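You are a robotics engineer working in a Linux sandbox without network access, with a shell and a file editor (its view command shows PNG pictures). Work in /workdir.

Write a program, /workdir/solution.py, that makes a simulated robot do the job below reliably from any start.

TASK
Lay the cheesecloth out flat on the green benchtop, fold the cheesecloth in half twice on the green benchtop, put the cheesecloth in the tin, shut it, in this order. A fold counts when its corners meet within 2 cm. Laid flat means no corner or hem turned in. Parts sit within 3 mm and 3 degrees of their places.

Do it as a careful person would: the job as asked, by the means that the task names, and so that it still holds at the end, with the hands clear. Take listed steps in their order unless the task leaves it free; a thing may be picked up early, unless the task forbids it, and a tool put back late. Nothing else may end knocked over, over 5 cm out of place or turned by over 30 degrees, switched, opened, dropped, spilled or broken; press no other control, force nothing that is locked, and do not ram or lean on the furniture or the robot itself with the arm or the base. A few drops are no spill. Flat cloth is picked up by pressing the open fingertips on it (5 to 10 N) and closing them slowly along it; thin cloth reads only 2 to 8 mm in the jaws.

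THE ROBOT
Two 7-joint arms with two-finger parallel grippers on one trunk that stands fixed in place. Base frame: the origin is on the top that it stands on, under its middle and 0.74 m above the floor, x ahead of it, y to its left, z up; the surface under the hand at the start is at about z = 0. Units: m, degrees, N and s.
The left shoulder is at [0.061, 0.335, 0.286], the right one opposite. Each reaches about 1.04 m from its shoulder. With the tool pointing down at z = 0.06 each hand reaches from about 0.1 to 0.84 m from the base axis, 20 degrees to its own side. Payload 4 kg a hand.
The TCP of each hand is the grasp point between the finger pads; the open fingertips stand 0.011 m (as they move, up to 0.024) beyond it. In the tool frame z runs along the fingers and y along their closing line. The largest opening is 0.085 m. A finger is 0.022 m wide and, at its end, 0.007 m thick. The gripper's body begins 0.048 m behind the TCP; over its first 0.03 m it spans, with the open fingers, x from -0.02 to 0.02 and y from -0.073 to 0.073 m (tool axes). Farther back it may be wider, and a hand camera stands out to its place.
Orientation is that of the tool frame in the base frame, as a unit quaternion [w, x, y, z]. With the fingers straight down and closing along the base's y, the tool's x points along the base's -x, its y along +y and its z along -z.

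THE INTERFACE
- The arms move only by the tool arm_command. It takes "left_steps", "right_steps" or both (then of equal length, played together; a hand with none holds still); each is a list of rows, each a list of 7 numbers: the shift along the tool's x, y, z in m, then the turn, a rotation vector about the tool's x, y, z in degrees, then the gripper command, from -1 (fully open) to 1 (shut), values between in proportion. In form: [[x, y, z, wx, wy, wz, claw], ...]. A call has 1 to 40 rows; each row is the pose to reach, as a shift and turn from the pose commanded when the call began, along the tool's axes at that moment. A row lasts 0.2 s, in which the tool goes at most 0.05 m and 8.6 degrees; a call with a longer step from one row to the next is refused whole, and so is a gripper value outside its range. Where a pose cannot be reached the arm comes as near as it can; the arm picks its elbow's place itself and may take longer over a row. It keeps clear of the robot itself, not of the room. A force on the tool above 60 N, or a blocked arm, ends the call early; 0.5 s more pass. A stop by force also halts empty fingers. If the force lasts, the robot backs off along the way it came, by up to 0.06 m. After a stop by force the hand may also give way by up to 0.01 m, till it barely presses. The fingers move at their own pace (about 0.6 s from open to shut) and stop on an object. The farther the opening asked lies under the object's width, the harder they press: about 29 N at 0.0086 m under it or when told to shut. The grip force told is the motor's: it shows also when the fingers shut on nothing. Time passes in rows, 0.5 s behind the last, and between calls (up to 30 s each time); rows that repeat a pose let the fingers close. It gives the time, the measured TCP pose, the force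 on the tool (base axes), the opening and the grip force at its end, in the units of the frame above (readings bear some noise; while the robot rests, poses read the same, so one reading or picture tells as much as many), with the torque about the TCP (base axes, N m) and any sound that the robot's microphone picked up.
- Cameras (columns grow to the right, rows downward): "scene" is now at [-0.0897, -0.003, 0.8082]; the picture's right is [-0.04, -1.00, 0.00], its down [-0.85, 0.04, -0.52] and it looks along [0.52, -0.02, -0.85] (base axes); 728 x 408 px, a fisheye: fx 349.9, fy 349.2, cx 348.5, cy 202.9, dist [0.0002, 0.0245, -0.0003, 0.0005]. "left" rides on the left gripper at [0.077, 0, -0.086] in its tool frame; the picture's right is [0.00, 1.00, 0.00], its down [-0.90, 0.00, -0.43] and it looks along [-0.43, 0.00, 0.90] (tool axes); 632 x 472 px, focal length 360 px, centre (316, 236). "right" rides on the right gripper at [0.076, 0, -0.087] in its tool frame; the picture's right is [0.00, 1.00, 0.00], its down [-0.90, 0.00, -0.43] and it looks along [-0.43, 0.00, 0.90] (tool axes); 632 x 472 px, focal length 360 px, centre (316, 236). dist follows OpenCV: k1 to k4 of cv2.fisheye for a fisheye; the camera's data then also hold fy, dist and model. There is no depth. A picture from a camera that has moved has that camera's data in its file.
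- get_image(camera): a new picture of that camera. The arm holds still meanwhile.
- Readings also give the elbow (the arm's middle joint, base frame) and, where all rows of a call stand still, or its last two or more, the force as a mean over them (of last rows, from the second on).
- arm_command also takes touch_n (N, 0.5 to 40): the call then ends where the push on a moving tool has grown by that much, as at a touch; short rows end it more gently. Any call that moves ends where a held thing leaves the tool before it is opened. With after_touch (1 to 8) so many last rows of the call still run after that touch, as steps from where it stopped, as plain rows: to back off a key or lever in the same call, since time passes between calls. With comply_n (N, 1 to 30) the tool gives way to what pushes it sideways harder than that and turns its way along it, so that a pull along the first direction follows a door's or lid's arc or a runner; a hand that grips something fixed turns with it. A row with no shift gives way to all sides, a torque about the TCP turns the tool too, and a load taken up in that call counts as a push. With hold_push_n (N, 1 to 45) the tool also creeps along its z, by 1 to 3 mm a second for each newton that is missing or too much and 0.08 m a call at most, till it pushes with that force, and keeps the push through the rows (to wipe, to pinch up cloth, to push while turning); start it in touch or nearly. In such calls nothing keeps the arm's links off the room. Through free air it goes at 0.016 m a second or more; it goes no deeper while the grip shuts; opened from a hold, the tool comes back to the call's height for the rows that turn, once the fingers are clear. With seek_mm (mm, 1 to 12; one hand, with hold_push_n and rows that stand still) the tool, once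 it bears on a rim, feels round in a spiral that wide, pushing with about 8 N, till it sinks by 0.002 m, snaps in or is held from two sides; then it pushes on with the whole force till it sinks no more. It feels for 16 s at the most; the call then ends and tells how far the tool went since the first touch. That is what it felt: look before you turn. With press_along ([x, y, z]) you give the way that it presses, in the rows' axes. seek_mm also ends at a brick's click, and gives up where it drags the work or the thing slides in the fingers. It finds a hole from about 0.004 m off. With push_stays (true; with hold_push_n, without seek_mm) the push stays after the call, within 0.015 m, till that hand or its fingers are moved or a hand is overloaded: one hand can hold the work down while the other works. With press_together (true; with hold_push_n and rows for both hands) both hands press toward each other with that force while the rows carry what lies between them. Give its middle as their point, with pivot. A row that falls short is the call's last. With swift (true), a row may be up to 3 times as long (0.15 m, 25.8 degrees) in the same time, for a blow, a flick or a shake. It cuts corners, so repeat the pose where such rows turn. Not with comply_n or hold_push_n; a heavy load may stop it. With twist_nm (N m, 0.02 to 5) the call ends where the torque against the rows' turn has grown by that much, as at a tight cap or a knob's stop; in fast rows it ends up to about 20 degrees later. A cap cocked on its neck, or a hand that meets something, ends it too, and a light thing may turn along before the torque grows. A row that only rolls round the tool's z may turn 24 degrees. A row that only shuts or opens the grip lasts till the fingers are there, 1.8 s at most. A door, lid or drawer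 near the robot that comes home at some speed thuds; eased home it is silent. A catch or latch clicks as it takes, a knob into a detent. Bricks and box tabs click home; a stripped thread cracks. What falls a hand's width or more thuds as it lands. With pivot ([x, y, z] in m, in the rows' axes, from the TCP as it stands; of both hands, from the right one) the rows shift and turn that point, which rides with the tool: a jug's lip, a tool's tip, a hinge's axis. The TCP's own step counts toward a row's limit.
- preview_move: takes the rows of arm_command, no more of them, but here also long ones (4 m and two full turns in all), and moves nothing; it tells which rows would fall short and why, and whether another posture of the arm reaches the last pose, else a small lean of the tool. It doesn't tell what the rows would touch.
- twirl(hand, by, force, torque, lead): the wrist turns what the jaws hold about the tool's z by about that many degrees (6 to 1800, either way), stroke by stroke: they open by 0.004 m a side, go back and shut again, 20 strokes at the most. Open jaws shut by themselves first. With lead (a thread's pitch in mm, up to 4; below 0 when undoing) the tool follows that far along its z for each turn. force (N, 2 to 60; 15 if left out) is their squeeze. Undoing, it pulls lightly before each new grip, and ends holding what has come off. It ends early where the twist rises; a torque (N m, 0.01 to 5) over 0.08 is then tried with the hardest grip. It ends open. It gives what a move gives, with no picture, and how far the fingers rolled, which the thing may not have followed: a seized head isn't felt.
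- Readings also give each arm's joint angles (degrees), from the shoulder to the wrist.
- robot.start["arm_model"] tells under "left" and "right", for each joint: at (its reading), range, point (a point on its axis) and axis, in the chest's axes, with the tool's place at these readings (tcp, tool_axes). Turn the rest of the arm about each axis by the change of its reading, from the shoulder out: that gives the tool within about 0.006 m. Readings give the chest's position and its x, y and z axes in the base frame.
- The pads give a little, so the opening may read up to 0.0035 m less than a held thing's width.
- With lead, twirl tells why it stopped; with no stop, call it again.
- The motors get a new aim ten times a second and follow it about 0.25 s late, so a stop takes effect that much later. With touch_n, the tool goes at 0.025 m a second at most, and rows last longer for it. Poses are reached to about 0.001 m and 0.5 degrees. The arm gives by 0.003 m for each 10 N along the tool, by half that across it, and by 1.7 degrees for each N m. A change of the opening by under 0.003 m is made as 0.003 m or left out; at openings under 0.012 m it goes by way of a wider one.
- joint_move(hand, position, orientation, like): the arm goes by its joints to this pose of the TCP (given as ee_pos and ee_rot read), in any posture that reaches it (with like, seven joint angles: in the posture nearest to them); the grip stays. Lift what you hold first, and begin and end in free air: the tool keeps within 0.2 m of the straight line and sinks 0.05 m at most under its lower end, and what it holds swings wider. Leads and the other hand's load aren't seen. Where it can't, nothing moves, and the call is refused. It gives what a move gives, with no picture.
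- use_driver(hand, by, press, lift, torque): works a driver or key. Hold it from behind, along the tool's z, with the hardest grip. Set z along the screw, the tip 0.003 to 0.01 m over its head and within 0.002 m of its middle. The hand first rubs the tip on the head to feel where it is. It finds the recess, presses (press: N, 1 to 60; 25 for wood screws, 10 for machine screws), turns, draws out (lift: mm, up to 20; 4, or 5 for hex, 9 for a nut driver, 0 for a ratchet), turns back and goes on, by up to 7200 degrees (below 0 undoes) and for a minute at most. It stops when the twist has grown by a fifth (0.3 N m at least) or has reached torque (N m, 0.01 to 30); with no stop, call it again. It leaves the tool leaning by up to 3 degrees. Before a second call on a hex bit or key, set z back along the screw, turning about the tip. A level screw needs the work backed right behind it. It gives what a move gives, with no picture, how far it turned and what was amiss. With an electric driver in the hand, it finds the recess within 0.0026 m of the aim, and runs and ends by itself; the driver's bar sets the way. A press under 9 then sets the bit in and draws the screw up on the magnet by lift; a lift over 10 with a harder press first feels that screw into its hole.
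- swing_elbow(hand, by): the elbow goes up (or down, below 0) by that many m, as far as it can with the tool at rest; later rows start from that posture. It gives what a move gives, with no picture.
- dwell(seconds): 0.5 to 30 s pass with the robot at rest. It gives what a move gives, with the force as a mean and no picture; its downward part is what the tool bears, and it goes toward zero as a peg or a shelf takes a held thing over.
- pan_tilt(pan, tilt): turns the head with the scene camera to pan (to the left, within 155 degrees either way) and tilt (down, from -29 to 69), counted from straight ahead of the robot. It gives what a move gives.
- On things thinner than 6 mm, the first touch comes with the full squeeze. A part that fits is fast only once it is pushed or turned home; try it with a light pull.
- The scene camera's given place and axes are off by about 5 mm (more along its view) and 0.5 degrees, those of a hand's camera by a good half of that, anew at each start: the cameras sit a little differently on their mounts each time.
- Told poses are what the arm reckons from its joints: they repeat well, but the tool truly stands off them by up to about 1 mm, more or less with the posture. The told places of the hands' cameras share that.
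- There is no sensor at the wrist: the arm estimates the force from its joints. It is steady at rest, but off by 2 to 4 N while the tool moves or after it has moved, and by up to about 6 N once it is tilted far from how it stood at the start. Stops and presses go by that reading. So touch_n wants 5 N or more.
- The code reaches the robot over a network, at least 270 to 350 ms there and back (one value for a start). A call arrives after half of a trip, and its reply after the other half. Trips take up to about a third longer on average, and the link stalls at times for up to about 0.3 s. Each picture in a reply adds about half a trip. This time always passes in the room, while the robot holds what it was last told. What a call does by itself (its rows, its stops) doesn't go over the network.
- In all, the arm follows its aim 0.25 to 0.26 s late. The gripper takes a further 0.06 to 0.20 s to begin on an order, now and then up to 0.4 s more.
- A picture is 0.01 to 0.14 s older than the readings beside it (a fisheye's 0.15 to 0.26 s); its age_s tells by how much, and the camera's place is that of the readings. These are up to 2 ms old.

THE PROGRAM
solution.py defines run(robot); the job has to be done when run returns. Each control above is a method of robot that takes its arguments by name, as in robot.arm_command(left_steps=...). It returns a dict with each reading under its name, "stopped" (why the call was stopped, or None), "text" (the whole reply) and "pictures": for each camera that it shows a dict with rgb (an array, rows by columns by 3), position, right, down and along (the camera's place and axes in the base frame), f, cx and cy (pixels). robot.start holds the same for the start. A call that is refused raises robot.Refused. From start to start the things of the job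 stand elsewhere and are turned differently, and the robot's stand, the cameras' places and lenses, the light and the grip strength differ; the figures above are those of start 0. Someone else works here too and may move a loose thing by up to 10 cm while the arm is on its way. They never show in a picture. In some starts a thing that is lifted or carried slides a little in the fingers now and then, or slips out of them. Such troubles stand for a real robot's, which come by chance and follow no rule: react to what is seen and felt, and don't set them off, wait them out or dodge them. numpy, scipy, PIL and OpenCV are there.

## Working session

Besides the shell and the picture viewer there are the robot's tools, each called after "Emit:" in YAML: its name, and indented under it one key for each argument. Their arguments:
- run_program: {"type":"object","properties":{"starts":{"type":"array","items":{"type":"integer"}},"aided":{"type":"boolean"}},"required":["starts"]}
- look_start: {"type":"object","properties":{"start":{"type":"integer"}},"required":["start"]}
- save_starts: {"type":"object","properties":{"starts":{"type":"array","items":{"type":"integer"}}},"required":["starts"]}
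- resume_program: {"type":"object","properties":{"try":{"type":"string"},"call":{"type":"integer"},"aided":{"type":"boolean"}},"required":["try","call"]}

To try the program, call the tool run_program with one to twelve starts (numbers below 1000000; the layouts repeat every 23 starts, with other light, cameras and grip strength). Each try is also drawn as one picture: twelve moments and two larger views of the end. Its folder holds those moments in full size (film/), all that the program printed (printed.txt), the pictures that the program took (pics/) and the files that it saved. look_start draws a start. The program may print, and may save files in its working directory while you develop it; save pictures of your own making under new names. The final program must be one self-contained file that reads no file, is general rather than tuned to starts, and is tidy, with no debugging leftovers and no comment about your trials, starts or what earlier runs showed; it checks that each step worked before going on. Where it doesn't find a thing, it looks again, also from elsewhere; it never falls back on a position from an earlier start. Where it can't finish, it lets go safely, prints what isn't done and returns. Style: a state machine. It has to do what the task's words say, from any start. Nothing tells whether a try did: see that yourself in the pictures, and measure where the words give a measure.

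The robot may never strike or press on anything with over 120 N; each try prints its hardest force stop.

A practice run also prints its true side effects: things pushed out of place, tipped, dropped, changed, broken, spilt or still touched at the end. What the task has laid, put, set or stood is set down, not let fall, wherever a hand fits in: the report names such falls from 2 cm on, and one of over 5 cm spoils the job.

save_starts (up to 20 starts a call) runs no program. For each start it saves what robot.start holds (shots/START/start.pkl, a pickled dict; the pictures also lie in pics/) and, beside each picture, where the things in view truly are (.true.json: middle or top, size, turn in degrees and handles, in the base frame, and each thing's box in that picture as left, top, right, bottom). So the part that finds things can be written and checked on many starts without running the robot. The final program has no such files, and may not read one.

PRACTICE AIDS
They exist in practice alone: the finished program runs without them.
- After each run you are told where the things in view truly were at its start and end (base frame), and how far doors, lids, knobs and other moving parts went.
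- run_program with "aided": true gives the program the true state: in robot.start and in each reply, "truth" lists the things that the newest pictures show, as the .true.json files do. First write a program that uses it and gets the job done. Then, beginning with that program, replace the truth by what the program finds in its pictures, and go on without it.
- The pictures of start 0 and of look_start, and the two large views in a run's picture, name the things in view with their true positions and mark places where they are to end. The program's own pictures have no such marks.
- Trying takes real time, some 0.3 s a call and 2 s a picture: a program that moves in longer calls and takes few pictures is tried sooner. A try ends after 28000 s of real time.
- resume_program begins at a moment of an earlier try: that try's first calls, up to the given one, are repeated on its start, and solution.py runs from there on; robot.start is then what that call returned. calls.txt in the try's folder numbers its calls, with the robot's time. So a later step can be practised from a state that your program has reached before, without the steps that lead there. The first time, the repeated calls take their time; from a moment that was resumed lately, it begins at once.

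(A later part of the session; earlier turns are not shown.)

```bash
cd /workdir; wc -l src/*; cat src/1_base.py
```

```text
  417 src/1_base.py
  480 src/2_see.py
  312 src/3_plan.py
  498 src/4_job.py
 1707 total
"""Lay the cheesecloth flat, fold it in half twice, put it in the tin and shut the tin.

The job is a state machine (class Job). Every state looks, acts, looks again and names the
next state from what it saw. Lengths are in metres and angles in degrees, in the base frame.
"""
import itertools
import math
import re
from collections import Counter
from contextlib import suppress
from dataclasses import dataclass, replace

import cv2
import numpy as np
from scipy.optimize import least_squares
from scipy.spatial.transform import Rotation

# The things
CLOTH = 0.35
TIN, TIN_RIM, TIN_FLOOR = 0.244, 0.045, 0.004
LID, LID_PLATE, LID_PLUG = 0.248, 0.011, 0.008
KNOB = 0.036

# The robot
HANDS = ("left", "right")
SIDE = {"left": 1.0, "right": -1.0}
SHOULDER = {hand: np.array([0.06, 0.33 * SIDE[hand], 0.286]) for hand in HANDS}
UPPER_ARM, FOREARM, HAND_LENGTH = 0.421, 0.314, 0.333
FINGERTIP = 0.024
WIDE = 0.085
CAMERA_MOUNT = np.array([0.077, 0.0, -0.086])
CAMERA_LEAN = 12.5
FINGER_ROW = 0.595
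# Balls that cover a hand (tool axes, from the fingertips) and the fixed posts: x, y, z, radius
HAND_BALLS = np.array([[0, 0.04, -0.08, 0.03], [0, -0.04, -0.08, 0.03], [0, 0, -0.14, 0.045],
                       [0.08, 0, -0.115, 0.03], [0, 0, -0.23, 0.05], [0, 0, -0.33, 0.055]])
POST_BALLS = np.array([[-0.11 * z, 0, z, 0.06] for z in np.arange(0, 0.7, 0.04)]
                      + [[*SHOULDER[hand][:2], z, 0.055] for hand in HANDS for z in np.arange(0, 0.33, 0.04)])


class Setback(Exception):
    """A step did not go as planned; the job looks again and carries on."""


class Lost(Setback):
    """A thing is not where it was last seen."""


class Stuck(Exception):
    """The job cannot be finished."""


# ---------------------------------------------------------------- plane geometry

def length(v):
    return float(np.linalg.norm(v))


def unit(v):
    return np.asarray(v, float) / (length(v) + 1e-12)


def heading(v):
    return math.degrees(math.atan2(v[1], v[0]))


def direction(angle):
    return np.array([math.cos(math.radians(angle)), math.sin(math.radians(angle))])


def leftward(v):
    return np.array([-v[1], v[0]])


def wrap(angle, period=360.0):
    return (angle + period / 2) % period - period / 2


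def ramp(value, good, bad):
    """0 at or beyond the good value, 1 at the bad one, and more past it."""
    return max(0.0, (value - good) / (bad - good))


def square(centre, yaw, size):
    return np.array([centre + direction(yaw + 45 + 90 * k) * size / math.sqrt(2) for k in range(4)])


def sides(polygon):
    return zip(polygon, np.roll(polygon, -1, axis=0))


def depth_inside(polygon, points):
    """How far the points lie inside a convex anticlockwise polygon; below 0 outside it."""
    return np.min([(np.asarray(points) - a) @ leftward(unit(b - a)) for a, b in sides(polygon)], axis=0)


def clearance(first, second):
    """The gap between two convex anticlockwise polygons; below 0 where they overlap."""
    return max(-((other - a) @ leftward(unit(b - a))).max()
               for one, other in ((first, second), (second, first)) for a, b in sides(one))


def anticlockwise(polygon):
    polygon = np.asarray(polygon, float)
    return polygon if cv2.contourArea(polygon.astype(np.float32), True) > 0 else polygon[::-1]


def bounding_rectangle(points):
    return anticlockwise(cv2.boxPoints(cv2.minAreaRect((np.asarray(points) * 1000).astype(np.float32))) / 1000)


@dataclass
class Box:
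    """The tin or the lid: a square, with the height and the slope of its top."""
    centre: np.ndarray
    yaw: float
    size: float
    z: float
    slope: tuple = (0.0, 0.0)

    def outline(self, margin=0.0):
        return square(self.centre, self.yaw, self.size + 2 * margin)

    def tilt(self):
        return math.degrees(math.atan(length(self.slope)))


# ---------------------------------------------------------------- poses and reach

@dataclass
class Pose:
    """Where the shut fingertips are, how the hand is turned, and how wide it is open.

    The fingers close across yaw and the camera looks toward it. The wrist leans toward
    the lean vector, by its length in degrees.
    """
    xy: np.ndarray
    z: float
    yaw: float
    gap: float
    lean: tuple = (0.0, 0.0)

    def but(self, **changes):
        return replace(self, **changes)

    def shifted(self, by, **changes):
        return replace(self, xy=self.xy + by, **changes)

    def axes(self):
        cos, sin = direction(self.yaw)
        tip_over = cv2.Rodrigues(np.radians([-self.lean[1], self.lean[0], 0.0]))[0]
        return tip_over @ np.array([[-cos, -sin, 0], [-sin, cos, 0], [0, 0, -1]])

    def tip(self):
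        return np.array([*self.xy, self.z])

    def tcp(self):
        return self.tip() - FINGERTIP * self.axes()[:, 2]

    def wrist(self):
        return self.tip() - HAND_LENGTH * self.axes()[:, 2]

    def balls(self):
        return np.column_stack([self.tip() + HAND_BALLS[:, :3] @ self.axes().T, HAND_BALLS[:, 3]])


def retreat(gap):
    """How far the fingertips draw back as they open."""
    return 0.013 * (gap / WIDE) ** 2.3


def between(start, end, share, pivot=None):
    """The pose at that share of the way: on a line, or on an arc round the pivot."""
    def mix(a, b):
        return np.asarray(a, float) * (1 - share) + np.asarray(b, float) * share
    xy = mix(start.xy, end.xy)
    if pivot is not None:
        a, b = start.xy - pivot, end.xy - pivot
        xy = pivot + mix(length(a), length(b)) * direction(mix(heading(a), heading(b)))
    return Pose(xy, float(mix(start.z, end.z)), float(mix(start.yaw, end.yaw)), end.gap, mix(start.lean, end.lean))


def easiest_yaw(hand, xy):
    """The yaw that puts the last joint in the middle of its range."""
    return heading(xy - SHOULDER[hand][:2]) - 180


def yaw_choices(hand, xy, yaw, period):
    """All yaws within the last joint's range that equal this one up to the period."""
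    middle = easiest_yaw(hand, xy)
    first = middle - 170 + (yaw - middle + 170) % period
    return list(np.arange(first, middle + 170, period))


def elbow_of(hand, wrist):
    """Where the elbow is when it stands as high as it can."""
    reach = wrist - SHOULDER[hand]
    span, radius = length(reach), length(reach[:2])
    cos = (UPPER_ARM ** 2 + span ** 2 - FOREARM ** 2) / (2 * UPPER_ARM * span)
    pitch = math.atan2(reach[2], radius) + math.acos(max(-1.0, min(1.0, cos)))
    return SHOULDER[hand] + UPPER_ARM * np.array([*(unit(reach[:2]) * math.cos(pitch)), math.sin(pitch)])


def angle_between(first, second):
    return math.degrees(math.acos(np.clip(unit(first) @ unit(second), -1, 1)))


def plain_posture(hand, pose):
    """The joint angles for a pose with the elbow up and the arm in one upright plane."""
    wrist = pose.wrist()
    elbow, out = elbow_of(hand, wrist), unit(wrist[:2] - SHOULDER[hand][:2])
    upper = elbow - SHOULDER[hand]
    return [-SIDE[hand] * heading(out), heading((upper[2], upper[:2] @ out)), 0.0, angle_between(upper, wrist - elbow),
            0.0, angle_between(wrist - elbow, pose.tip() - wrist), SIDE[hand] * float(easiest_yaw(hand, wrist[:2]) - pose.yaw)]


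def limb_balls(*joints):
    return np.array([[*point, 0.05] for a, b in zip(joints, joints[1:]) for point in np.linspace(a, b, 10)])


def ball_gap(first, second):
    apart = np.linalg.norm(first[:, None, :3] - second[None, :, :3], axis=2)
    return float((apart - first[:, None, 3] - second[None, :, 3]).min())


def strain(hand, pose):
    """How hard a pose is for the arm: 0 is easy, and over 1 is out of reach."""
    wrist = pose.wrist()
    reach = wrist - SHOULDER[hand]
    bend = angle_between(wrist - elbow_of(hand, wrist), pose.tip() - wrist)
    roll = abs(pose.yaw - easiest_yaw(hand, wrist[:2]))
    return max(ramp(length(reach), 0.275, 0.25), ramp(length(reach), 0.68, 0.725), ramp(length(reach[:2]), 0.22, 0.12),
               ramp(bend, 104, 115), ramp(roll, 135, 166), ramp(ball_gap(pose.balls(), POST_BALLS), 0.055, 0.02))


def crowding(poses):
    """How near the two arms come to each other: 0 is well apart, and over 1 too near."""
    arms = [np.vstack([pose.balls(), limb_balls(SHOULDER[hand], elbow_of(hand, pose.wrist()), pose.wrist())])
            for hand, pose in poses.items()]
    return ramp(ball_gap(*arms), 0.08, 0.035) if len(arms) == 2 else 0.0


def eased(hand, pose, level_fingers=True):
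    """The pose, leaned as far as helps the arm, and its cost. Level fingers keep equal height."""
    best = strain(hand, pose), pose
    way = direction(pose.yaw) if level_fingers else unit(pose.xy - SHOULDER[hand][:2])
    for angle in (5, -5, 10, -10, 15, -15, 20, -20):
        if best[0] <= abs(angle) * 0.015:
            break
        leaned = pose.but(lean=np.add(pose.lean, way * angle))
        cost = strain(hand, leaned) + abs(angle) * 0.015
        if cost < best[0]:
            best = cost, leaned
    return best


def easiest(hand, pose, period, level_fingers=True):
    """The eased pose with the best of the yaws that equal this one up to the period, and its cost."""
    return min((eased(hand, pose.but(yaw=yaw), level_fingers) for yaw in yaw_choices(hand, pose.xy, pose.yaw, period)),
               key=lambda option: option[0])


def viewpoint(hand, target, height, yaw=0.0, period=30.0):
    """The easiest pose from which the hand's camera looks straight down on the target, and its cost."""
    options = []
    for choice, lower in itertools.product(yaw_choices(hand, target, yaw, period), (0.0, 0.05, 0.1)):
        pose = Pose(np.zeros(2), 0.0, choice, WIDE, direction(choice) * CAMERA_LEAN)
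        camera = pose.tcp() + pose.axes() @ CAMERA_MOUNT
        pose = pose.but(xy=target - camera[:2], z=height - lower - camera[2])
        options.append((strain(hand, pose) + 6 * lower + abs(choice - easiest_yaw(hand, target)) / 1000, pose))
    return min(options, key=lambda option: option[0])


def rest_pose(hand, swing=25):
    """Out of the way: swung to its own side by that angle."""
    xy = SHOULDER[hand][:2] + 0.38 * direction(swing * SIDE[hand])
    return Pose(xy, 0.22, easiest_yaw(hand, xy) - 0.6 * swing * SIDE[hand], WIDE)


# ---------------------------------------------------------------- motion

@dataclass
class Leg:
    """One stretch of a move: where the hands go, how far a row takes them, and its fewest rows."""
    poses: dict
    step: float = 0.04
    rows: int = 1
    arc: bool = False


class Arms:
    """Moves the hands and keeps their newest readings."""

    def __init__(self, robot):
        self.robot = robot
        self.gap = {hand: WIDE for hand in HANDS}
        self.take(robot.start)

    def take(self, reading):
        self.reading = reading
        self.pose = {hand: self.measured(hand) for hand in HANDS}

    def frame(self, hand):
        w, x, y, z = self.reading[hand + "_ee_rot"]
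        return np.array(self.reading[hand + "_ee_pos"]), Rotation.from_quat([x, y, z, w]).as_matrix()

    def measured(self, hand):
        tcp, axes = self.frame(hand)
        tip = tcp + FINGERTIP * axes[:, 2]
        lean = unit(-axes[:2, 2]) * math.degrees(math.acos(min(1.0, -axes[2, 2])))
        upright = cv2.Rodrigues(np.radians([lean[1], -lean[0], 0.0]))[0] @ axes
        expected = easiest_yaw(hand, tip[:2]) - SIDE[hand] * self.reading[hand + "_joint angles"][6]
        yaw = expected + wrap(heading(-upright[:2, 0]) - expected)
        return Pose(tip[:2], tip[2], yaw, self.gap[hand], lean)

    def opening(self, hand):
        return self.reading[hand + "_opening"]

    def balls(self, hand):
        pose = self.pose[hand]
        return np.vstack([pose.balls(), limb_balls(SHOULDER[hand], self.reading[hand + "_elbow"], pose.wrist())])

    def all(self, hands=HANDS, **changes):
        return {hand: self.pose[hand].but(**changes) for hand in hands}

    def send(self, path, **options):
        """Play up to 40 rows of poses in one call; returns why it stopped, if it did."""
        steps = {}
        for hand in path[0]:
            tcp, axes = self.frame(hand)
            steps[hand + "_steps"] = [
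                [*map(float, axes.T @ (row[hand].tcp() - tcp)),
                 *map(float, Rotation.from_matrix(axes.T @ row[hand].axes()).as_rotvec(degrees=True)),
                 1 - 2 * min(row[hand].gap, WIDE) / WIDE] for row in path]
        reading = self.robot.arm_command(**steps, **options)
        last = re.search(r"row (\d+)", reading["stopped"] or "")
        done = min(int(last.group(1)), len(path)) if last else len(path)
        self.gap.update({hand: pose.gap for hand, pose in path[done - 1].items()})
        self.take(reading)
        return done, reading["stopped"]

    def rows(self, legs):
        """The legs cut into rows, each with the number of its leg."""
        now = {hand: self.pose[hand] for leg in legs for hand in leg.poses}
        path = []
        for number, leg in enumerate(legs):
            goal = {**now, **leg.poses}
            pivot = {hand: SHOULDER[hand][:2] if leg.arc else None for hand in now}
            count = leg.rows
            for hand in leg.poses:
                way = [between(now[hand], goal[hand], k / 6, pivot[hand]).tcp() for k in range(7)]
                turn = abs(goal[hand].yaw - now[hand].yaw) + length(np.subtract(goal[hand].lean, now[hand].lean))
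                far = 6 * np.linalg.norm(np.diff(way, axis=0), axis=1).max()
                count = max(count, math.ceil(far / leg.step - 0.05), math.ceil(turn / 8))
            path += [(number, {hand: between(now[hand], goal[hand], k / count, pivot[hand]) for hand in now})
                     for k in range(1, count + 1)]
            now = goal
        return path

    def move(self, *legs, touch=None, watch=False, within=0.02):
        """Follow the legs. Returns False where a touch, or with watch a lost load, ended it early."""
        legs = [leg if isinstance(leg, Leg) else Leg(leg) for leg in legs]
        goal = {hand: pose for leg in legs for hand, pose in leg.poses.items()}
        path, hitches = self.rows(legs), 0
        while path:
            done, stopped = self.send([row for _, row in path[:40]], **({"touch_n": touch} if touch else {}))
            lost = bool(stopped) and "left the tool" in stopped
            if stopped and (watch if lost else touch):
                return False
            hitches += bool(stopped)
            if hitches > 3 or (stopped and not lost):
                raise Setback("a move was stopped: " + stopped)
            number, row = path[done - 1]
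            path = path[done:]
            if stopped or (path and any(length(row[hand].tip() - self.pose[hand].tip()) > 0.004 for hand in row)):
                hitches += not stopped
                legs = legs[path[0][0] if path else number:]
                path = self.rows(legs)
        for hand, pose in goal.items():
            if not self.reached(hand, pose, within):
                raise Setback(f"the {hand} hand fell short of its pose")
        return True

    def reached(self, hand, pose, within=0.02):
        return length(pose.tip() - self.pose[hand].tip()) < within and abs(pose.yaw - self.pose[hand].yaw) < 10

    def twisted(self, hand):
        """Whether the arm has strayed from its plain posture, where joints run into their stops."""
        plain = plain_posture(hand, self.pose[hand])
        return abs(self.reading[hand + "_joint angles"][0] - plain[0]) > 30

    def go_by_joints(self, hand, pose):
        x, y, z, w = map(float, Rotation.from_matrix(pose.axes()).as_quat())
        self.take(self.robot.joint_move(hand=hand, position=list(map(float, pose.tcp())), orientation=[w, x, y, z],
                                        like=plain_posture(hand, pose)))

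    def travel(self, poses, height=0.13):
        """Go up, across and down to these poses. An arm that is twisted or held up goes by its joints."""
        up = {hand: self.pose[hand].but(z=max(self.pose[hand].z, height)) for hand in poses}
        over = {hand: pose.but(z=max(pose.z, height)) for hand, pose in poses.items()}
        direct = {hand: pose for hand, pose in over.items() if not self.twisted(hand)}
        if not all(self.reached(hand, pose, 0.005) for hand, pose in over.items()):
            with suppress(Setback):
                self.move(up, Leg({**up, **direct}, step=0.045, arc=True))
        for hand in list(poses) * 2:
            if self.twisted(hand) or not self.reached(hand, over[hand]):
                with suppress(self.robot.Refused):
                    self.go_by_joints(hand, over[hand])
        for hand, pose in over.items():
            if not self.reached(hand, pose, 0.05):
                raise Setback(f"the {hand} arm found no way to its pose")
        if any(pose.z < height or pose.gap != self.gap[hand] for hand, pose in poses.items()):
            self.move(Leg(poses, rows=2), within=0.05)

    def lift(self, hands, by):
        """Straight up; this also takes the give of a press out of the arms."""
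        self.move({hand: self.pose[hand].but(z=self.pose[hand].z + by) for hand in hands}, within=1.0)
```

```bash
cd /workdir; cat src/2_see.py
```

```text
# ---------------------------------------------------------------- pictures

def disc(radius):
    size = 2 * int(round(radius)) + 1
    return cv2.getStructuringElement(cv2.MORPH_ELLIPSE, (size, size))


def morph(mask, operation, radius):
    return cv2.morphologyEx(mask.astype(np.uint8), operation, disc(radius)).astype(bool)


def largest_contour(mask):
    contours = cv2.findContours(mask.astype(np.uint8), cv2.RETR_EXTERNAL, cv2.CHAIN_APPROX_NONE)[0]
    return max(contours, key=cv2.contourArea)[:, 0] if contours else None


class Colours:
    """What each pixel shows, from its log(G/R), log(G/B) and log(R) relative to the benchtop's."""

    def __init__(self, values, valid):
        self.values, self.valid = values, valid
        self.not_red, self.not_blue, self.light = np.moveaxis(values, -1, 0)
        bright = self.light > 0.62
        self.green = valid & ~bright & (self.not_red > -0.15) & (self.not_blue > -0.14)
        self.blue = valid & ~self.green & (self.not_blue - 0.6 * self.not_red < -0.11) & (self.not_red > -0.34)
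        self.warm = valid & ~self.blue & (bright | (self.not_red < -0.17))
        self.pale = self.warm & (self.light > 0.25)


class Grid:
    """A square raster on a level plane."""

    def __init__(self, centre, reach, step):
        self.step, self.origin = step, np.asarray(centre) - reach
        ticks = np.arange(0, 2 * reach, step)
        self.points = np.stack(np.meshgrid(ticks, ticks), axis=-1) + self.origin

    def world(self, cells):
        return self.origin + np.asarray(cells, float) * self.step

    def cells(self, points):
        return np.round((np.asarray(points) - self.origin) / self.step).astype(np.int32)

    def fill(self, polygon):
        mask = np.zeros(self.points.shape[:2], np.uint8)
        return cv2.fillPoly(mask, [self.cells(polygon)], 1).astype(bool)


class View:
    """One picture, with its camera's pose and the parts of the robot that may hide things."""

    def __init__(self, picture, bench_colour, robot_balls, on_hand):
        self.lens, self.robot_balls = picture, robot_balls
        self.told_position = np.array(picture["position"], float)
        self.told_axes = np.array([picture[name] for name in ("right", "down", "along")], float).T
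        self.correct(np.zeros(6))
        red, green, blue = np.moveaxis(np.log(cv2.GaussianBlur(np.float32(picture["rgb"]), (0, 0), 0.7) + 3), -1, 0)
        values = np.stack([green - red, green - blue, red], axis=-1)
        valid = np.ones(red.shape, bool)
        if on_hand:
            valid[int(FINGER_ROW * len(valid)):] = False
        self.bench_colour = self.find_bench_colour(values[valid][::5], bench_colour)
        self.colours = Colours(np.float32(values - self.bench_colour), valid)

    @staticmethod
    def find_bench_colour(samples, known):
        if known is None:
            lit = samples[samples[:, 2] > math.log(35)]
            greenness = lit[:, 0] + lit[:, 1]
            known = np.median(lit[greenness >= np.percentile(greenness, 90)], axis=0)
        alike = np.abs(samples[:, :2] - known[:2]).max(axis=1) < 0.07
        return np.median(samples[alike], axis=0) if alike.mean() > 0.05 else known

    def correct(self, error):
        """Allow for the way that the camera sits on its mount: a shift and a turn in its own axes."""
        self.position = self.told_position + self.told_axes @ error[:3]
        self.axes = self.told_axes @ Rotation.from_rotvec(error[3:]).as_matrix()

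    def pixels(self, points, z):
        lens = self.lens
        x, y, depth = np.moveaxis((np.insert(points, 2, z, axis=-1) - self.position) @ self.axes, -1, 0)
        if lens.get("model") == "fisheye":
            radius = np.hypot(x, y) + 1e-9
            angle = np.arctan2(radius, depth)
            scale = angle * (1 + sum(k * angle ** (2 * n + 2) for n, k in enumerate(lens["dist"]))) / radius
        else:
            scale = 1 / np.maximum(depth, 1e-3)
        return np.stack([lens["cx"] + lens["f"] * x * scale, lens["cy"] + lens.get("fy", lens["f"]) * y * scale], -1)

    def on_plane(self, pixels, z, slope=(0.0, 0.0), through=(0.0, 0.0)):
        """Where the rays of a hand camera's pixels meet a plane."""
        lens = self.lens
        rays = np.insert((pixels - [lens["cx"], lens["cy"]]) / lens["f"], 2, 1.0, axis=-1) @ self.axes.T
        normal = np.array([-slope[0], -slope[1], 1.0])
        reach = (np.array([*through, z]) - self.position) @ normal / (rays @ normal)
        return self.position[:2] + rays[..., :2] * reach[..., None]

    def shadow(self, point, z):
        """Where the line of sight through a point meets the level z, and how much it magnifies."""
        scale = (self.position[2] - z) / (self.position[2] - point[2])
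        return self.position[:2] + (point[:2] - self.position[:2]) * scale, scale

    def cover(self, box, margin):
        """The part of the benchtop that a box hides."""
        base = box.outline(margin)
        top = [self.shadow(np.array([*corner, box.z]), 0.0)[0] for corner in base]
        return cv2.convexHull(np.vstack([base, top]).astype(np.float32))[:, 0]

    def sample(self, points, z):
        where = self.pixels(points, z).astype(np.float32)
        valid = cv2.remap(self.colours.valid.astype(np.float32), where, None, cv2.INTER_LINEAR) > 0.99
        return Colours(cv2.remap(self.colours.values, where, None, cv2.INTER_LINEAR), valid)

    def from_above(self, grid, z):
        """The picture as seen from straight above, without what the robot hides."""
        seen = self.sample(grid.points, z)
        hidden = np.zeros(seen.valid.shape, np.uint8)
        for ball in self.robot_balls[self.robot_balls[:, 2] < self.position[2] - 0.12]:
            centre, scale = self.shadow(ball, z)
            radius = (1.15 * ball[3] + 0.005) * scale / grid.step
            cv2.circle(hidden, tuple(map(int, grid.cells(centre))), int(radius), 1, -1)
        return Colours(seen.values, seen.valid & (hidden == 0))


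def mount_error(views, boxes):
    """How a hand camera sits on its mount, found by matching the benchtop between its pictures."""
    grid = Grid(np.mean([view.position[:2] for view in views], axis=0), 0.42, 0.0015)
    patch, play = 24, 9
    marks, usable = [], []
    for view in views:
        seen = view.from_above(grid, 0.0)
        bench = morph(morph(seen.green, cv2.MORPH_CLOSE, 7), cv2.MORPH_ERODE, 4) & seen.valid
        for box in boxes:
            bench &= ~grid.fill(view.cover(box, 0.02))
        usable.append(cv2.erode(bench.astype(np.uint8), np.ones((2 * patch + 1,) * 2, np.uint8), borderValue=0))
        stains = cv2.GaussianBlur(np.ascontiguousarray(seen.not_red), (0, 0), 1.0)
        marks.append(stains - cv2.GaussianBlur(stains, (0, 0), 8))
    matches = []
    for i, j in itertools.combinations(range(len(views)), 2):
        pairs, edge = [], patch + play
        for row, column in itertools.product(range(edge, len(grid.points) - edge, 16), repeat=2):
            if usable[i][row, column] and usable[j][row, column]:
                fit = cv2.matchTemplate(marks[j][row - edge:row + edge + 1, column - edge:column + edge + 1],
                                        marks[i][row - patch:row + patch + 1, column - patch:column + patch + 1],
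                                        cv2.TM_CCOEFF_NORMED)
                _, best, _, (x, y) = cv2.minMaxLoc(fit)
                if best > 0.7 and 0 < x < 2 * play and 0 < y < 2 * play:
                    fine = [(a - b) / (2 * (a + b - 2 * best) - 1e-9)
                            for a, b in ((fit[y, x - 1], fit[y, x + 1]), (fit[y - 1, x], fit[y + 1, x]))]
                    pairs.append([[column, row], [column + x - play + fine[0], row + y - play + fine[1]]])
        if pairs:
            places = grid.world(pairs)
            matches.append((i, j, views[i].pixels(places[:, 0], 0.0), views[j].pixels(places[:, 1], 0.0)))
    usual = np.array([0.003] * 3 + [0.005] * 3)

    def misfit(scaled):
        for view in views:
            view.correct(scaled * usual)
        apart = [(views[i].on_plane(a, 0.0) - views[j].on_plane(b, 0.0)).ravel() / 0.001 for i, j, a, b in matches]
        return np.concatenate(apart + [scaled])

    return least_squares(misfit, np.zeros(6), loss="soft_l1").x * usual


# ---------------------------------------------------------------- finding the bench, the tin and the lid

def find_bench(view):
    grid = Grid((0.3, 0.0), 1.1, 0.004)
    green = morph(view.from_above(grid, 0.0).green, cv2.MORPH_OPEN, 4)
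    _, labels, stats, _ = cv2.connectedComponentsWithStats(green.astype(np.uint8))
    large = np.flatnonzero(stats[:, cv2.CC_STAT_AREA] * grid.step ** 2 > 0.01)
    cells = np.argwhere(np.isin(labels, large) & green)[:, ::-1]
    return bounding_rectangle(grid.world(cells)) if len(cells) * grid.step ** 2 > 0.2 else None


def refine_bench(bench, views):
    """Move each side of the benchtop's outline onto the edge that the hand camera sees."""
    lines, across = [], np.arange(-0.04, 0.04, 0.001)
    for a, b in sides(bench):
        out, shares, offsets = -leftward(unit(b - a)), [], []
        along = np.linspace(0.03, 0.97, 120)
        for view in views:
            seen = view.sample((a + np.outer(along, b - a))[:, None] + across[:, None] * out, 0.0)
            floor = ~seen.green & ~seen.blue & ~seen.pale
            clean = seen.valid.all(axis=1) & seen.green[:, :8].all(axis=1) & (floor[:, -8:].mean(axis=1) > 0.7)
            shares += list(along[clean])
            offsets += list(across[0] + 0.001 * seen.green[clean].sum(axis=1))
        start = slope = 0.0
        if len(offsets) >= 15:
            start, slope = least_squares(lambda p: np.append(p[0] + p[1] * np.array(shares) - offsets, p[1] * 0.1),
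                                         [np.median(offsets), 0.0], loss="cauchy", f_scale=0.002).x
        lines.append((a + start * out, b + (start + slope) * out))
    return np.array([crossing(lines[k - 1], lines[k]) for k in range(4)])


def crossing(first, second):
    (a, b), (c, d) = first, second
    return a + (b - a) * np.linalg.solve(np.column_stack([b - a, c - d]), c - a)[0]


def search_box(view, is_lid, near, reach, z):
    """The best place for the lid or the tin within reach of a point, or None where nothing fits."""
    size = LID if is_lid else TIN
    grid = Grid(near, reach + 0.22, 0.004)
    seen = view.from_above(grid, z)
    own = seen.blue if is_lid else seen.pale
    inside = np.float32(own) - seen.green - (seen.pale if is_lid else seen.blue)
    outside = np.float32(seen.green) - own
    seen_at_all = np.float32(seen.valid)
    stamp, best = Grid((0.0, 0.0), 0.202, 0.004), (0.0, None)
    allowed = np.linalg.norm(grid.points - near, axis=-1) < reach
    for yaw in np.arange(0, 90, 5.0):
        body = np.float32(stamp.fill(square(np.zeros(2), yaw, size)))
        ring = stamp.fill(square(np.zeros(2), yaw, size + 0.04)) - body
        body, ring = body / body.sum(), ring / ring.sum()
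        score = cv2.filter2D(inside, -1, body) + 0.6 * cv2.filter2D(outside, -1, ring)
        score /= 0.3 + 0.7 * cv2.filter2D(seen_at_all, -1, body)
        _, top, _, cell = cv2.minMaxLoc(score * allowed)
        if top > best[0]:
            best = top, Box(grid.world(cell), yaw, size, z)
    return best[1] if best[0] > 0.75 else None


def fit_box(view, guess, is_lid):
    """Fit the rim of the tin, or the lid's plate with its height and slope, to a close picture."""
    colours = view.colours
    own = morph(colours.blue if is_lid else colours.valid & ~colours.green & ~colours.blue, cv2.MORPH_OPEN, 2)
    other = morph(colours.valid & ~own if is_lid else colours.green, cv2.MORPH_OPEN, 2)
    border = (own & morph(other, cv2.MORPH_DILATE, 1)) | (other & morph(own, cv2.MORPH_DILATE, 1))
    pixels = np.argwhere(border)[:, ::-1].astype(float)

    def box_of(p):
        return replace(guess, centre=p[:2], yaw=math.degrees(p[2]), z=p[3], slope=p[4:6])

    def local(p, chosen):
        box = box_of(p)
        places = view.on_plane(chosen, box.z, box.slope, box.centre) - box.centre
        ahead = direction(box.yaw)
        return np.column_stack([places @ way * math.hypot(1, way @ box.slope) for way in (ahead, leftward(ahead))])

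    def misfit(p, chosen):
        freedom = np.array([0.02, 0.02, 0.02]) if is_lid else np.array([20.0, 20.0, 20.0])
        return np.append(np.abs(local(p, chosen)).max(axis=1) - guess.size / 2, (p[3:] - [guess.z, 0, 0]) * freedom)

    p = np.array([*guess.centre, math.radians(guess.yaw), guess.z, 0.0, 0.0])
    for band in (0.03, 0.012, 0.004, 0.003):
        place = np.abs(local(p, pixels))
        chosen = pixels[(np.abs(place.max(axis=1) - guess.size / 2) < band) & (place.min(axis=1) < 0.105)]
        if len(chosen) < 150:
            return None
        p = least_squares(misfit, p, args=(chosen,), loss="soft_l1", f_scale=band / 5, x_scale="jac").x
    place = local(p, chosen)
    on_each_axis = [np.sum(np.abs(place[:, k]) > np.abs(place[:, 1 - k])) for k in (0, 1)]
    return box_of(p) if min(on_each_axis) > 60 else None


# ---------------------------------------------------------------- finding the cloth

@dataclass
class Tip:
    """A point of the cloth's outline that may be a corner."""
    xy: np.ndarray
    inward: float
    opening: float
    arc: float
    merit: float


class Cloth:
    """The cloth's silhouette in one picture."""

    def __init__(self, grid, seen, contour):
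        self.grid, self.seen = grid, seen
        points = anticlockwise(grid.world(contour))
        self.mask = grid.fill(points)
        self.area = cv2.contourArea(points.astype(np.float32))
        self.centre = grid.points[self.mask].mean(axis=0)
        self.whole = not (morph(self.mask, cv2.MORPH_DILATE, 3) & ~seen.valid).any()
        run = np.append(0, np.cumsum([length(b - a) for a, b in sides(points)]))
        even = np.arange(0, run[-1], 0.002)
        points = np.column_stack([np.interp(even, run[:-1], points[:, k], period=run[-1]) for k in (0, 1)])
        self.outline = (np.roll(points, 1, axis=0) + points + np.roll(points, -1, axis=0)) / 3
        self.girth = 0.002 * len(self.outline)

    def angles(self, span):
        """At each point of the outline, the heading of the stretch ahead and the inner angle."""
        ahead, behind = (np.roll(self.outline, shift, axis=0) - self.outline for shift in (-span, span))
        forward = np.degrees(np.arctan2(ahead[:, 1], ahead[:, 0]))
        return forward, (np.degrees(np.arctan2(behind[:, 1], behind[:, 0])) - forward) % 360

    def tips(self):
        """The points where the outline juts out; sharp right angles have the most merit."""
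        (_, fine), (forward, middle), (_, coarse) = (self.angles(span) for span in (4, 12, 24))
        blend, found = (fine + middle) / 2, []
        for k in np.flatnonzero(middle < 150):
            if blend[k] <= blend.take(range(k - 8, k + 9), mode="wrap").min():
                merit = 1 - ramp(fine[k], 110, 175) - abs(middle[k] - 92) / 120 - abs(coarse[k] - 90) / 150
                found.append(Tip(self.outline[k], forward[k] + middle[k] / 2, middle[k], 0.002 * k, merit))
        return sorted(found, key=lambda tip: -tip.merit)

    def corners(self):
        """The corners of the four-sided figure that fits the outline, from the hems next to them."""
        corners = bounding_rectangle(self.outline)
        for band, stretch in ((0.04, 1.0), (0.015, 1.0), (0.007, 0.13)):
            hems = []
            for a, b in sides(corners):
                ahead = unit(b - a)
                along, across = (self.outline - a) @ ahead, (self.outline - a) @ leftward(ahead)
                near = (np.abs(across) < band) & (along > 0.025) & (along < length(b - a) - 0.025)
                hems.append([self.line(near & (np.abs(along - end) < stretch), (a, b)) for end in (0, length(b - a))])
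            corners = np.array([crossing(hems[k - 1][1], hems[k][0]) for k in range(4)])
        return corners

    def line(self, chosen, otherwise):
        if chosen.sum() < 15:
            return otherwise
        fit = cv2.fitLine(np.float32(self.outline[chosen] * 1000), cv2.DIST_L1, 0, 0.01, 0.01)[:, 0]
        return fit[2:] / 1000, fit[2:] / 1000 + fit[:2]

    def blunting(self, corners):
        """How far each of these corners lies from the outline."""
        return np.array([np.linalg.norm(self.outline - corner, axis=1).min() for corner in corners])

    def waviness(self, corners):
        """How far the outline strays from the four-sided figure."""
        return float(np.abs(depth_inside(corners, self.outline)).max())

    def shaped(self, long_side, short_side):
        """The corners if the silhouette is a rectangle, but for turned corners, with sides in these ranges."""
        if not self.whole or self.area < 0.9 * long_side[0] * short_side[0]:
            return None
        try:
            corners = self.corners()
        except np.linalg.LinAlgError:
            return None
        lengths = np.array([length(b - a) for a, b in sides(corners)])
        lengths = lengths if lengths[::2].sum() > lengths[1::2].sum() else np.roll(lengths, 1)
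        sized = all(low < side < high for side, (low, high) in zip(lengths, (long_side, short_side) * 2))
        skew = abs(length(corners[0] - corners[2]) - length(corners[1] - corners[3]))
        return corners if sized and skew < 0.03 and self.blunting(corners).max() < 0.045 else None

    def flaws(self, corners):
        """Where the outline falls short of the rectangle: points on the rectangle, with the outward heading."""
        found = [(corner, heading(unit(corner - corners[k - 1]) + unit(corner - corners[(k + 1) % 4])))
                 for k, corner in enumerate(corners) if self.blunting(corners)[k] > 0.012]
        for a, b in sides(corners):
            hem = np.linspace(a + 0.04 * unit(b - a), b - 0.04 * unit(b - a), 30)
            missing = self.blunting(hem)
            if missing.max() > 0.011:
                found.append((hem[missing.argmax()], heading(b - a) - 90))
        return found

    def creases(self, margin):
        """Where the cloth shades itself, more than the margin inside its outline."""
        light = cv2.GaussianBlur(np.ascontiguousarray(self.seen.light), (0, 0), 1.2)
        shade = cv2.morphologyEx(light, cv2.MORPH_BLACKHAT, disc(10))
        return self.grid.points[(shade > 0.13) & morph(self.mask, cv2.MORPH_ERODE, margin / self.grid.step)]


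def find_cloth(view, grid, bench, boxes, z=0.002):
    """The largest pale thing on the benchtop that is none of the boxes."""
    seen = view.from_above(grid, z)
    cell = 0.001 / grid.step
    free = morph(grid.fill(bench), cv2.MORPH_DILATE, 4 * cell) | (seen.light > 0.4)
    free &= depth_inside(bench, grid.points) > -0.12
    for box in boxes:
        free &= ~grid.fill(view.cover(box, 0.005))
    core = morph(seen.pale & free, cv2.MORPH_OPEN, 2)
    near_core = morph(core, cv2.MORPH_CLOSE, 10 * cell) | morph(core, cv2.MORPH_DILATE, 2 * cell)
    contour = largest_contour(near_core & seen.warm & free & (grid.fill(bench) | seen.pale))
    if contour is None or cv2.contourArea(contour) * grid.step ** 2 < 0.003:
        return None
    return Cloth(grid, seen, contour)


def find_cloth_in_tin(view, tin):
    """The cloth on the tin's floor, which it is redder or yellower than."""
    grid = Grid(tin.centre, 0.19, 0.001)
    seen = view.from_above(grid, TIN_FLOOR + 0.005)
    floor = grid.fill(tin.outline(-0.008)) & seen.valid
    warmth = cv2.GaussianBlur(seen.not_blue - 1.2 * seen.not_red, (0, 0), 2)
    levels = np.uint8(np.clip(warmth[floor] * 400, 0, 255))
    low, high = np.percentile(levels, (10, 75))
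    contour = largest_contour(morph(floor & (warmth * 400 > (low + high) / 2), cv2.MORPH_OPEN, 6))
    if high - low < 14 or contour is None or cv2.contourArea(contour) * grid.step ** 2 < 0.003:
        return None
    return Cloth(grid, seen, contour)


class Eyes:
    """Takes the pictures and keeps track of the benchtop, the tin and the lid."""

    def __init__(self, robot, arms):
        self.robot, self.arms = robot, arms
        self.bench_colour, self.mount = {}, {}
        self.bench = self.tin = self.lid = self.hand = None

    def view(self, camera):
        picture = self.robot.get_image(camera=camera)["pictures"][camera]
        balls = np.vstack([POST_BALLS[POST_BALLS[:, 2] < 0.33], *map(self.arms.balls, HANDS)])
        view = View(picture, self.bench_colour.get(camera), balls, camera in HANDS)
        view.correct(self.mount.get(camera, np.zeros(6)))
        self.bench_colour.setdefault(camera, view.bench_colour)
        return view

    def overviews(self):
        """Scene pictures with the arms out of the way, from one direction of the head after another."""
        self.arms.travel({hand: rest_pose(hand, 65) for hand in HANDS})
        for pan, tilt in ((0, 62), (30, 55), (-30, 55), (0, 45)):
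            self.arms.take(self.robot.pan_tilt(pan=pan, tilt=tilt))
            yield self.view("scene")

    def look_down(self, target, height, yaw=0.0, period=30.0, hand=None):
        """A picture from straight above the target, by the calibrated hand if that reaches."""
        options = {each: viewpoint(each, target, height, yaw, period) for each in ([hand] if hand else HANDS)}
        hand = min(options, key=lambda each: options[each][0] - 0.7 * (each == self.hand))
        self.arms.travel({each: options[each][1] if each == hand else rest_pose(each) for each in HANDS})
        return self.view(hand)

    def survey(self):
        """Find the benchtop, the tin and the lid in the scene camera's pictures."""
        tin = lid = None
        for view in self.overviews():
            self.bench = find_bench(view) if self.bench is None else self.bench
            if self.bench is not None:
                tin = tin or search_box(view, False, self.bench.mean(axis=0), 0.65, TIN_RIM / 2)
                lid = lid or search_box(view, True, self.bench.mean(axis=0), 0.65, LID_PLATE)
            if lid and self.tin and clearance(lid.outline(), self.tin.outline()) < 0:
                tin = self.tin
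            if tin and lid:
                self.tin, self.lid = replace(tin, z=TIN_RIM), lid
                return
        raise Setback("the benchtop, the tin or the lid is not to be seen")

    def calibrate(self):
        """Learn how the camera of the hand nearest to the tin sits, and where the benchtop ends."""
        hand = self.hand = min(HANDS, key=lambda each: abs(length(self.tin.centre - SHOULDER[each][:2]) - 0.4))
        middle = np.array([0.38, 0.08 * SIDE[hand]])
        easy = easiest_yaw(hand, middle)
        views = [self.look_down(middle + shift, height, easy + turn, 360.0, hand) for shift, height, turn in (
            ((0.04, 0.0), 0.55, 85 * SIDE[hand]), ((-0.04, 0.0), 0.38, 0.0), ((0.0, 0.08 * SIDE[hand]), 0.5, -85 * SIDE[hand]))]
        self.mount[hand] = mount_error(views, [self.tin, self.lid])
        for view in views:
            view.correct(self.mount[hand])
        self.bench = refine_bench(self.bench, views)

    def measure(self, box, is_lid, hand):
        """The tin or the lid as a close picture shows it, and that picture."""
        for _ in range(3):
            view = self.look_down(box.centre, box.z + 0.42, box.yaw, 90.0, hand)
            found = search_box(view, is_lid, box.centre, 0.14, box.z)
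            if found is None:
                break
            aimed, box = length(found.centre - box.centre) < 0.04, found
            fitted = fit_box(view, found, is_lid)
            if fitted and aimed:
                lies_flat = is_lid and abs(fitted.z - LID_PLATE) < 0.005 and fitted.tilt() < 1.5
                return replace(fitted, z=LID_PLATE, slope=(0.0, 0.0)) if lies_flat else fitted, view
        raise Lost("the lid is not where it was" if is_lid else "the tin is not where it was")

    def boxes_moved(self, view):
        """Whether bare benchtop shows where the tin or the lid should be."""
        for box in (self.tin, self.lid):
            grid = Grid(box.centre, 0.18, 0.004)
            if view.from_above(grid, box.z).green[grid.fill(box.outline(-0.02))].mean() > 0.04:
                return True
        return False

    def cloth_in(self, view, centre, reach, step):
        return find_cloth(view, Grid(centre, reach, step), self.bench, [self.tin, self.lid])

    def search_cloth(self):
        """Where the scene camera sees the cloth on the benchtop, or None."""
        for view in self.overviews():
            cloth = self.cloth_in(view, self.bench.mean(axis=0), 0.75, 0.002)
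            if cloth and cloth.area > 0.008:
                return cloth
        return None
```

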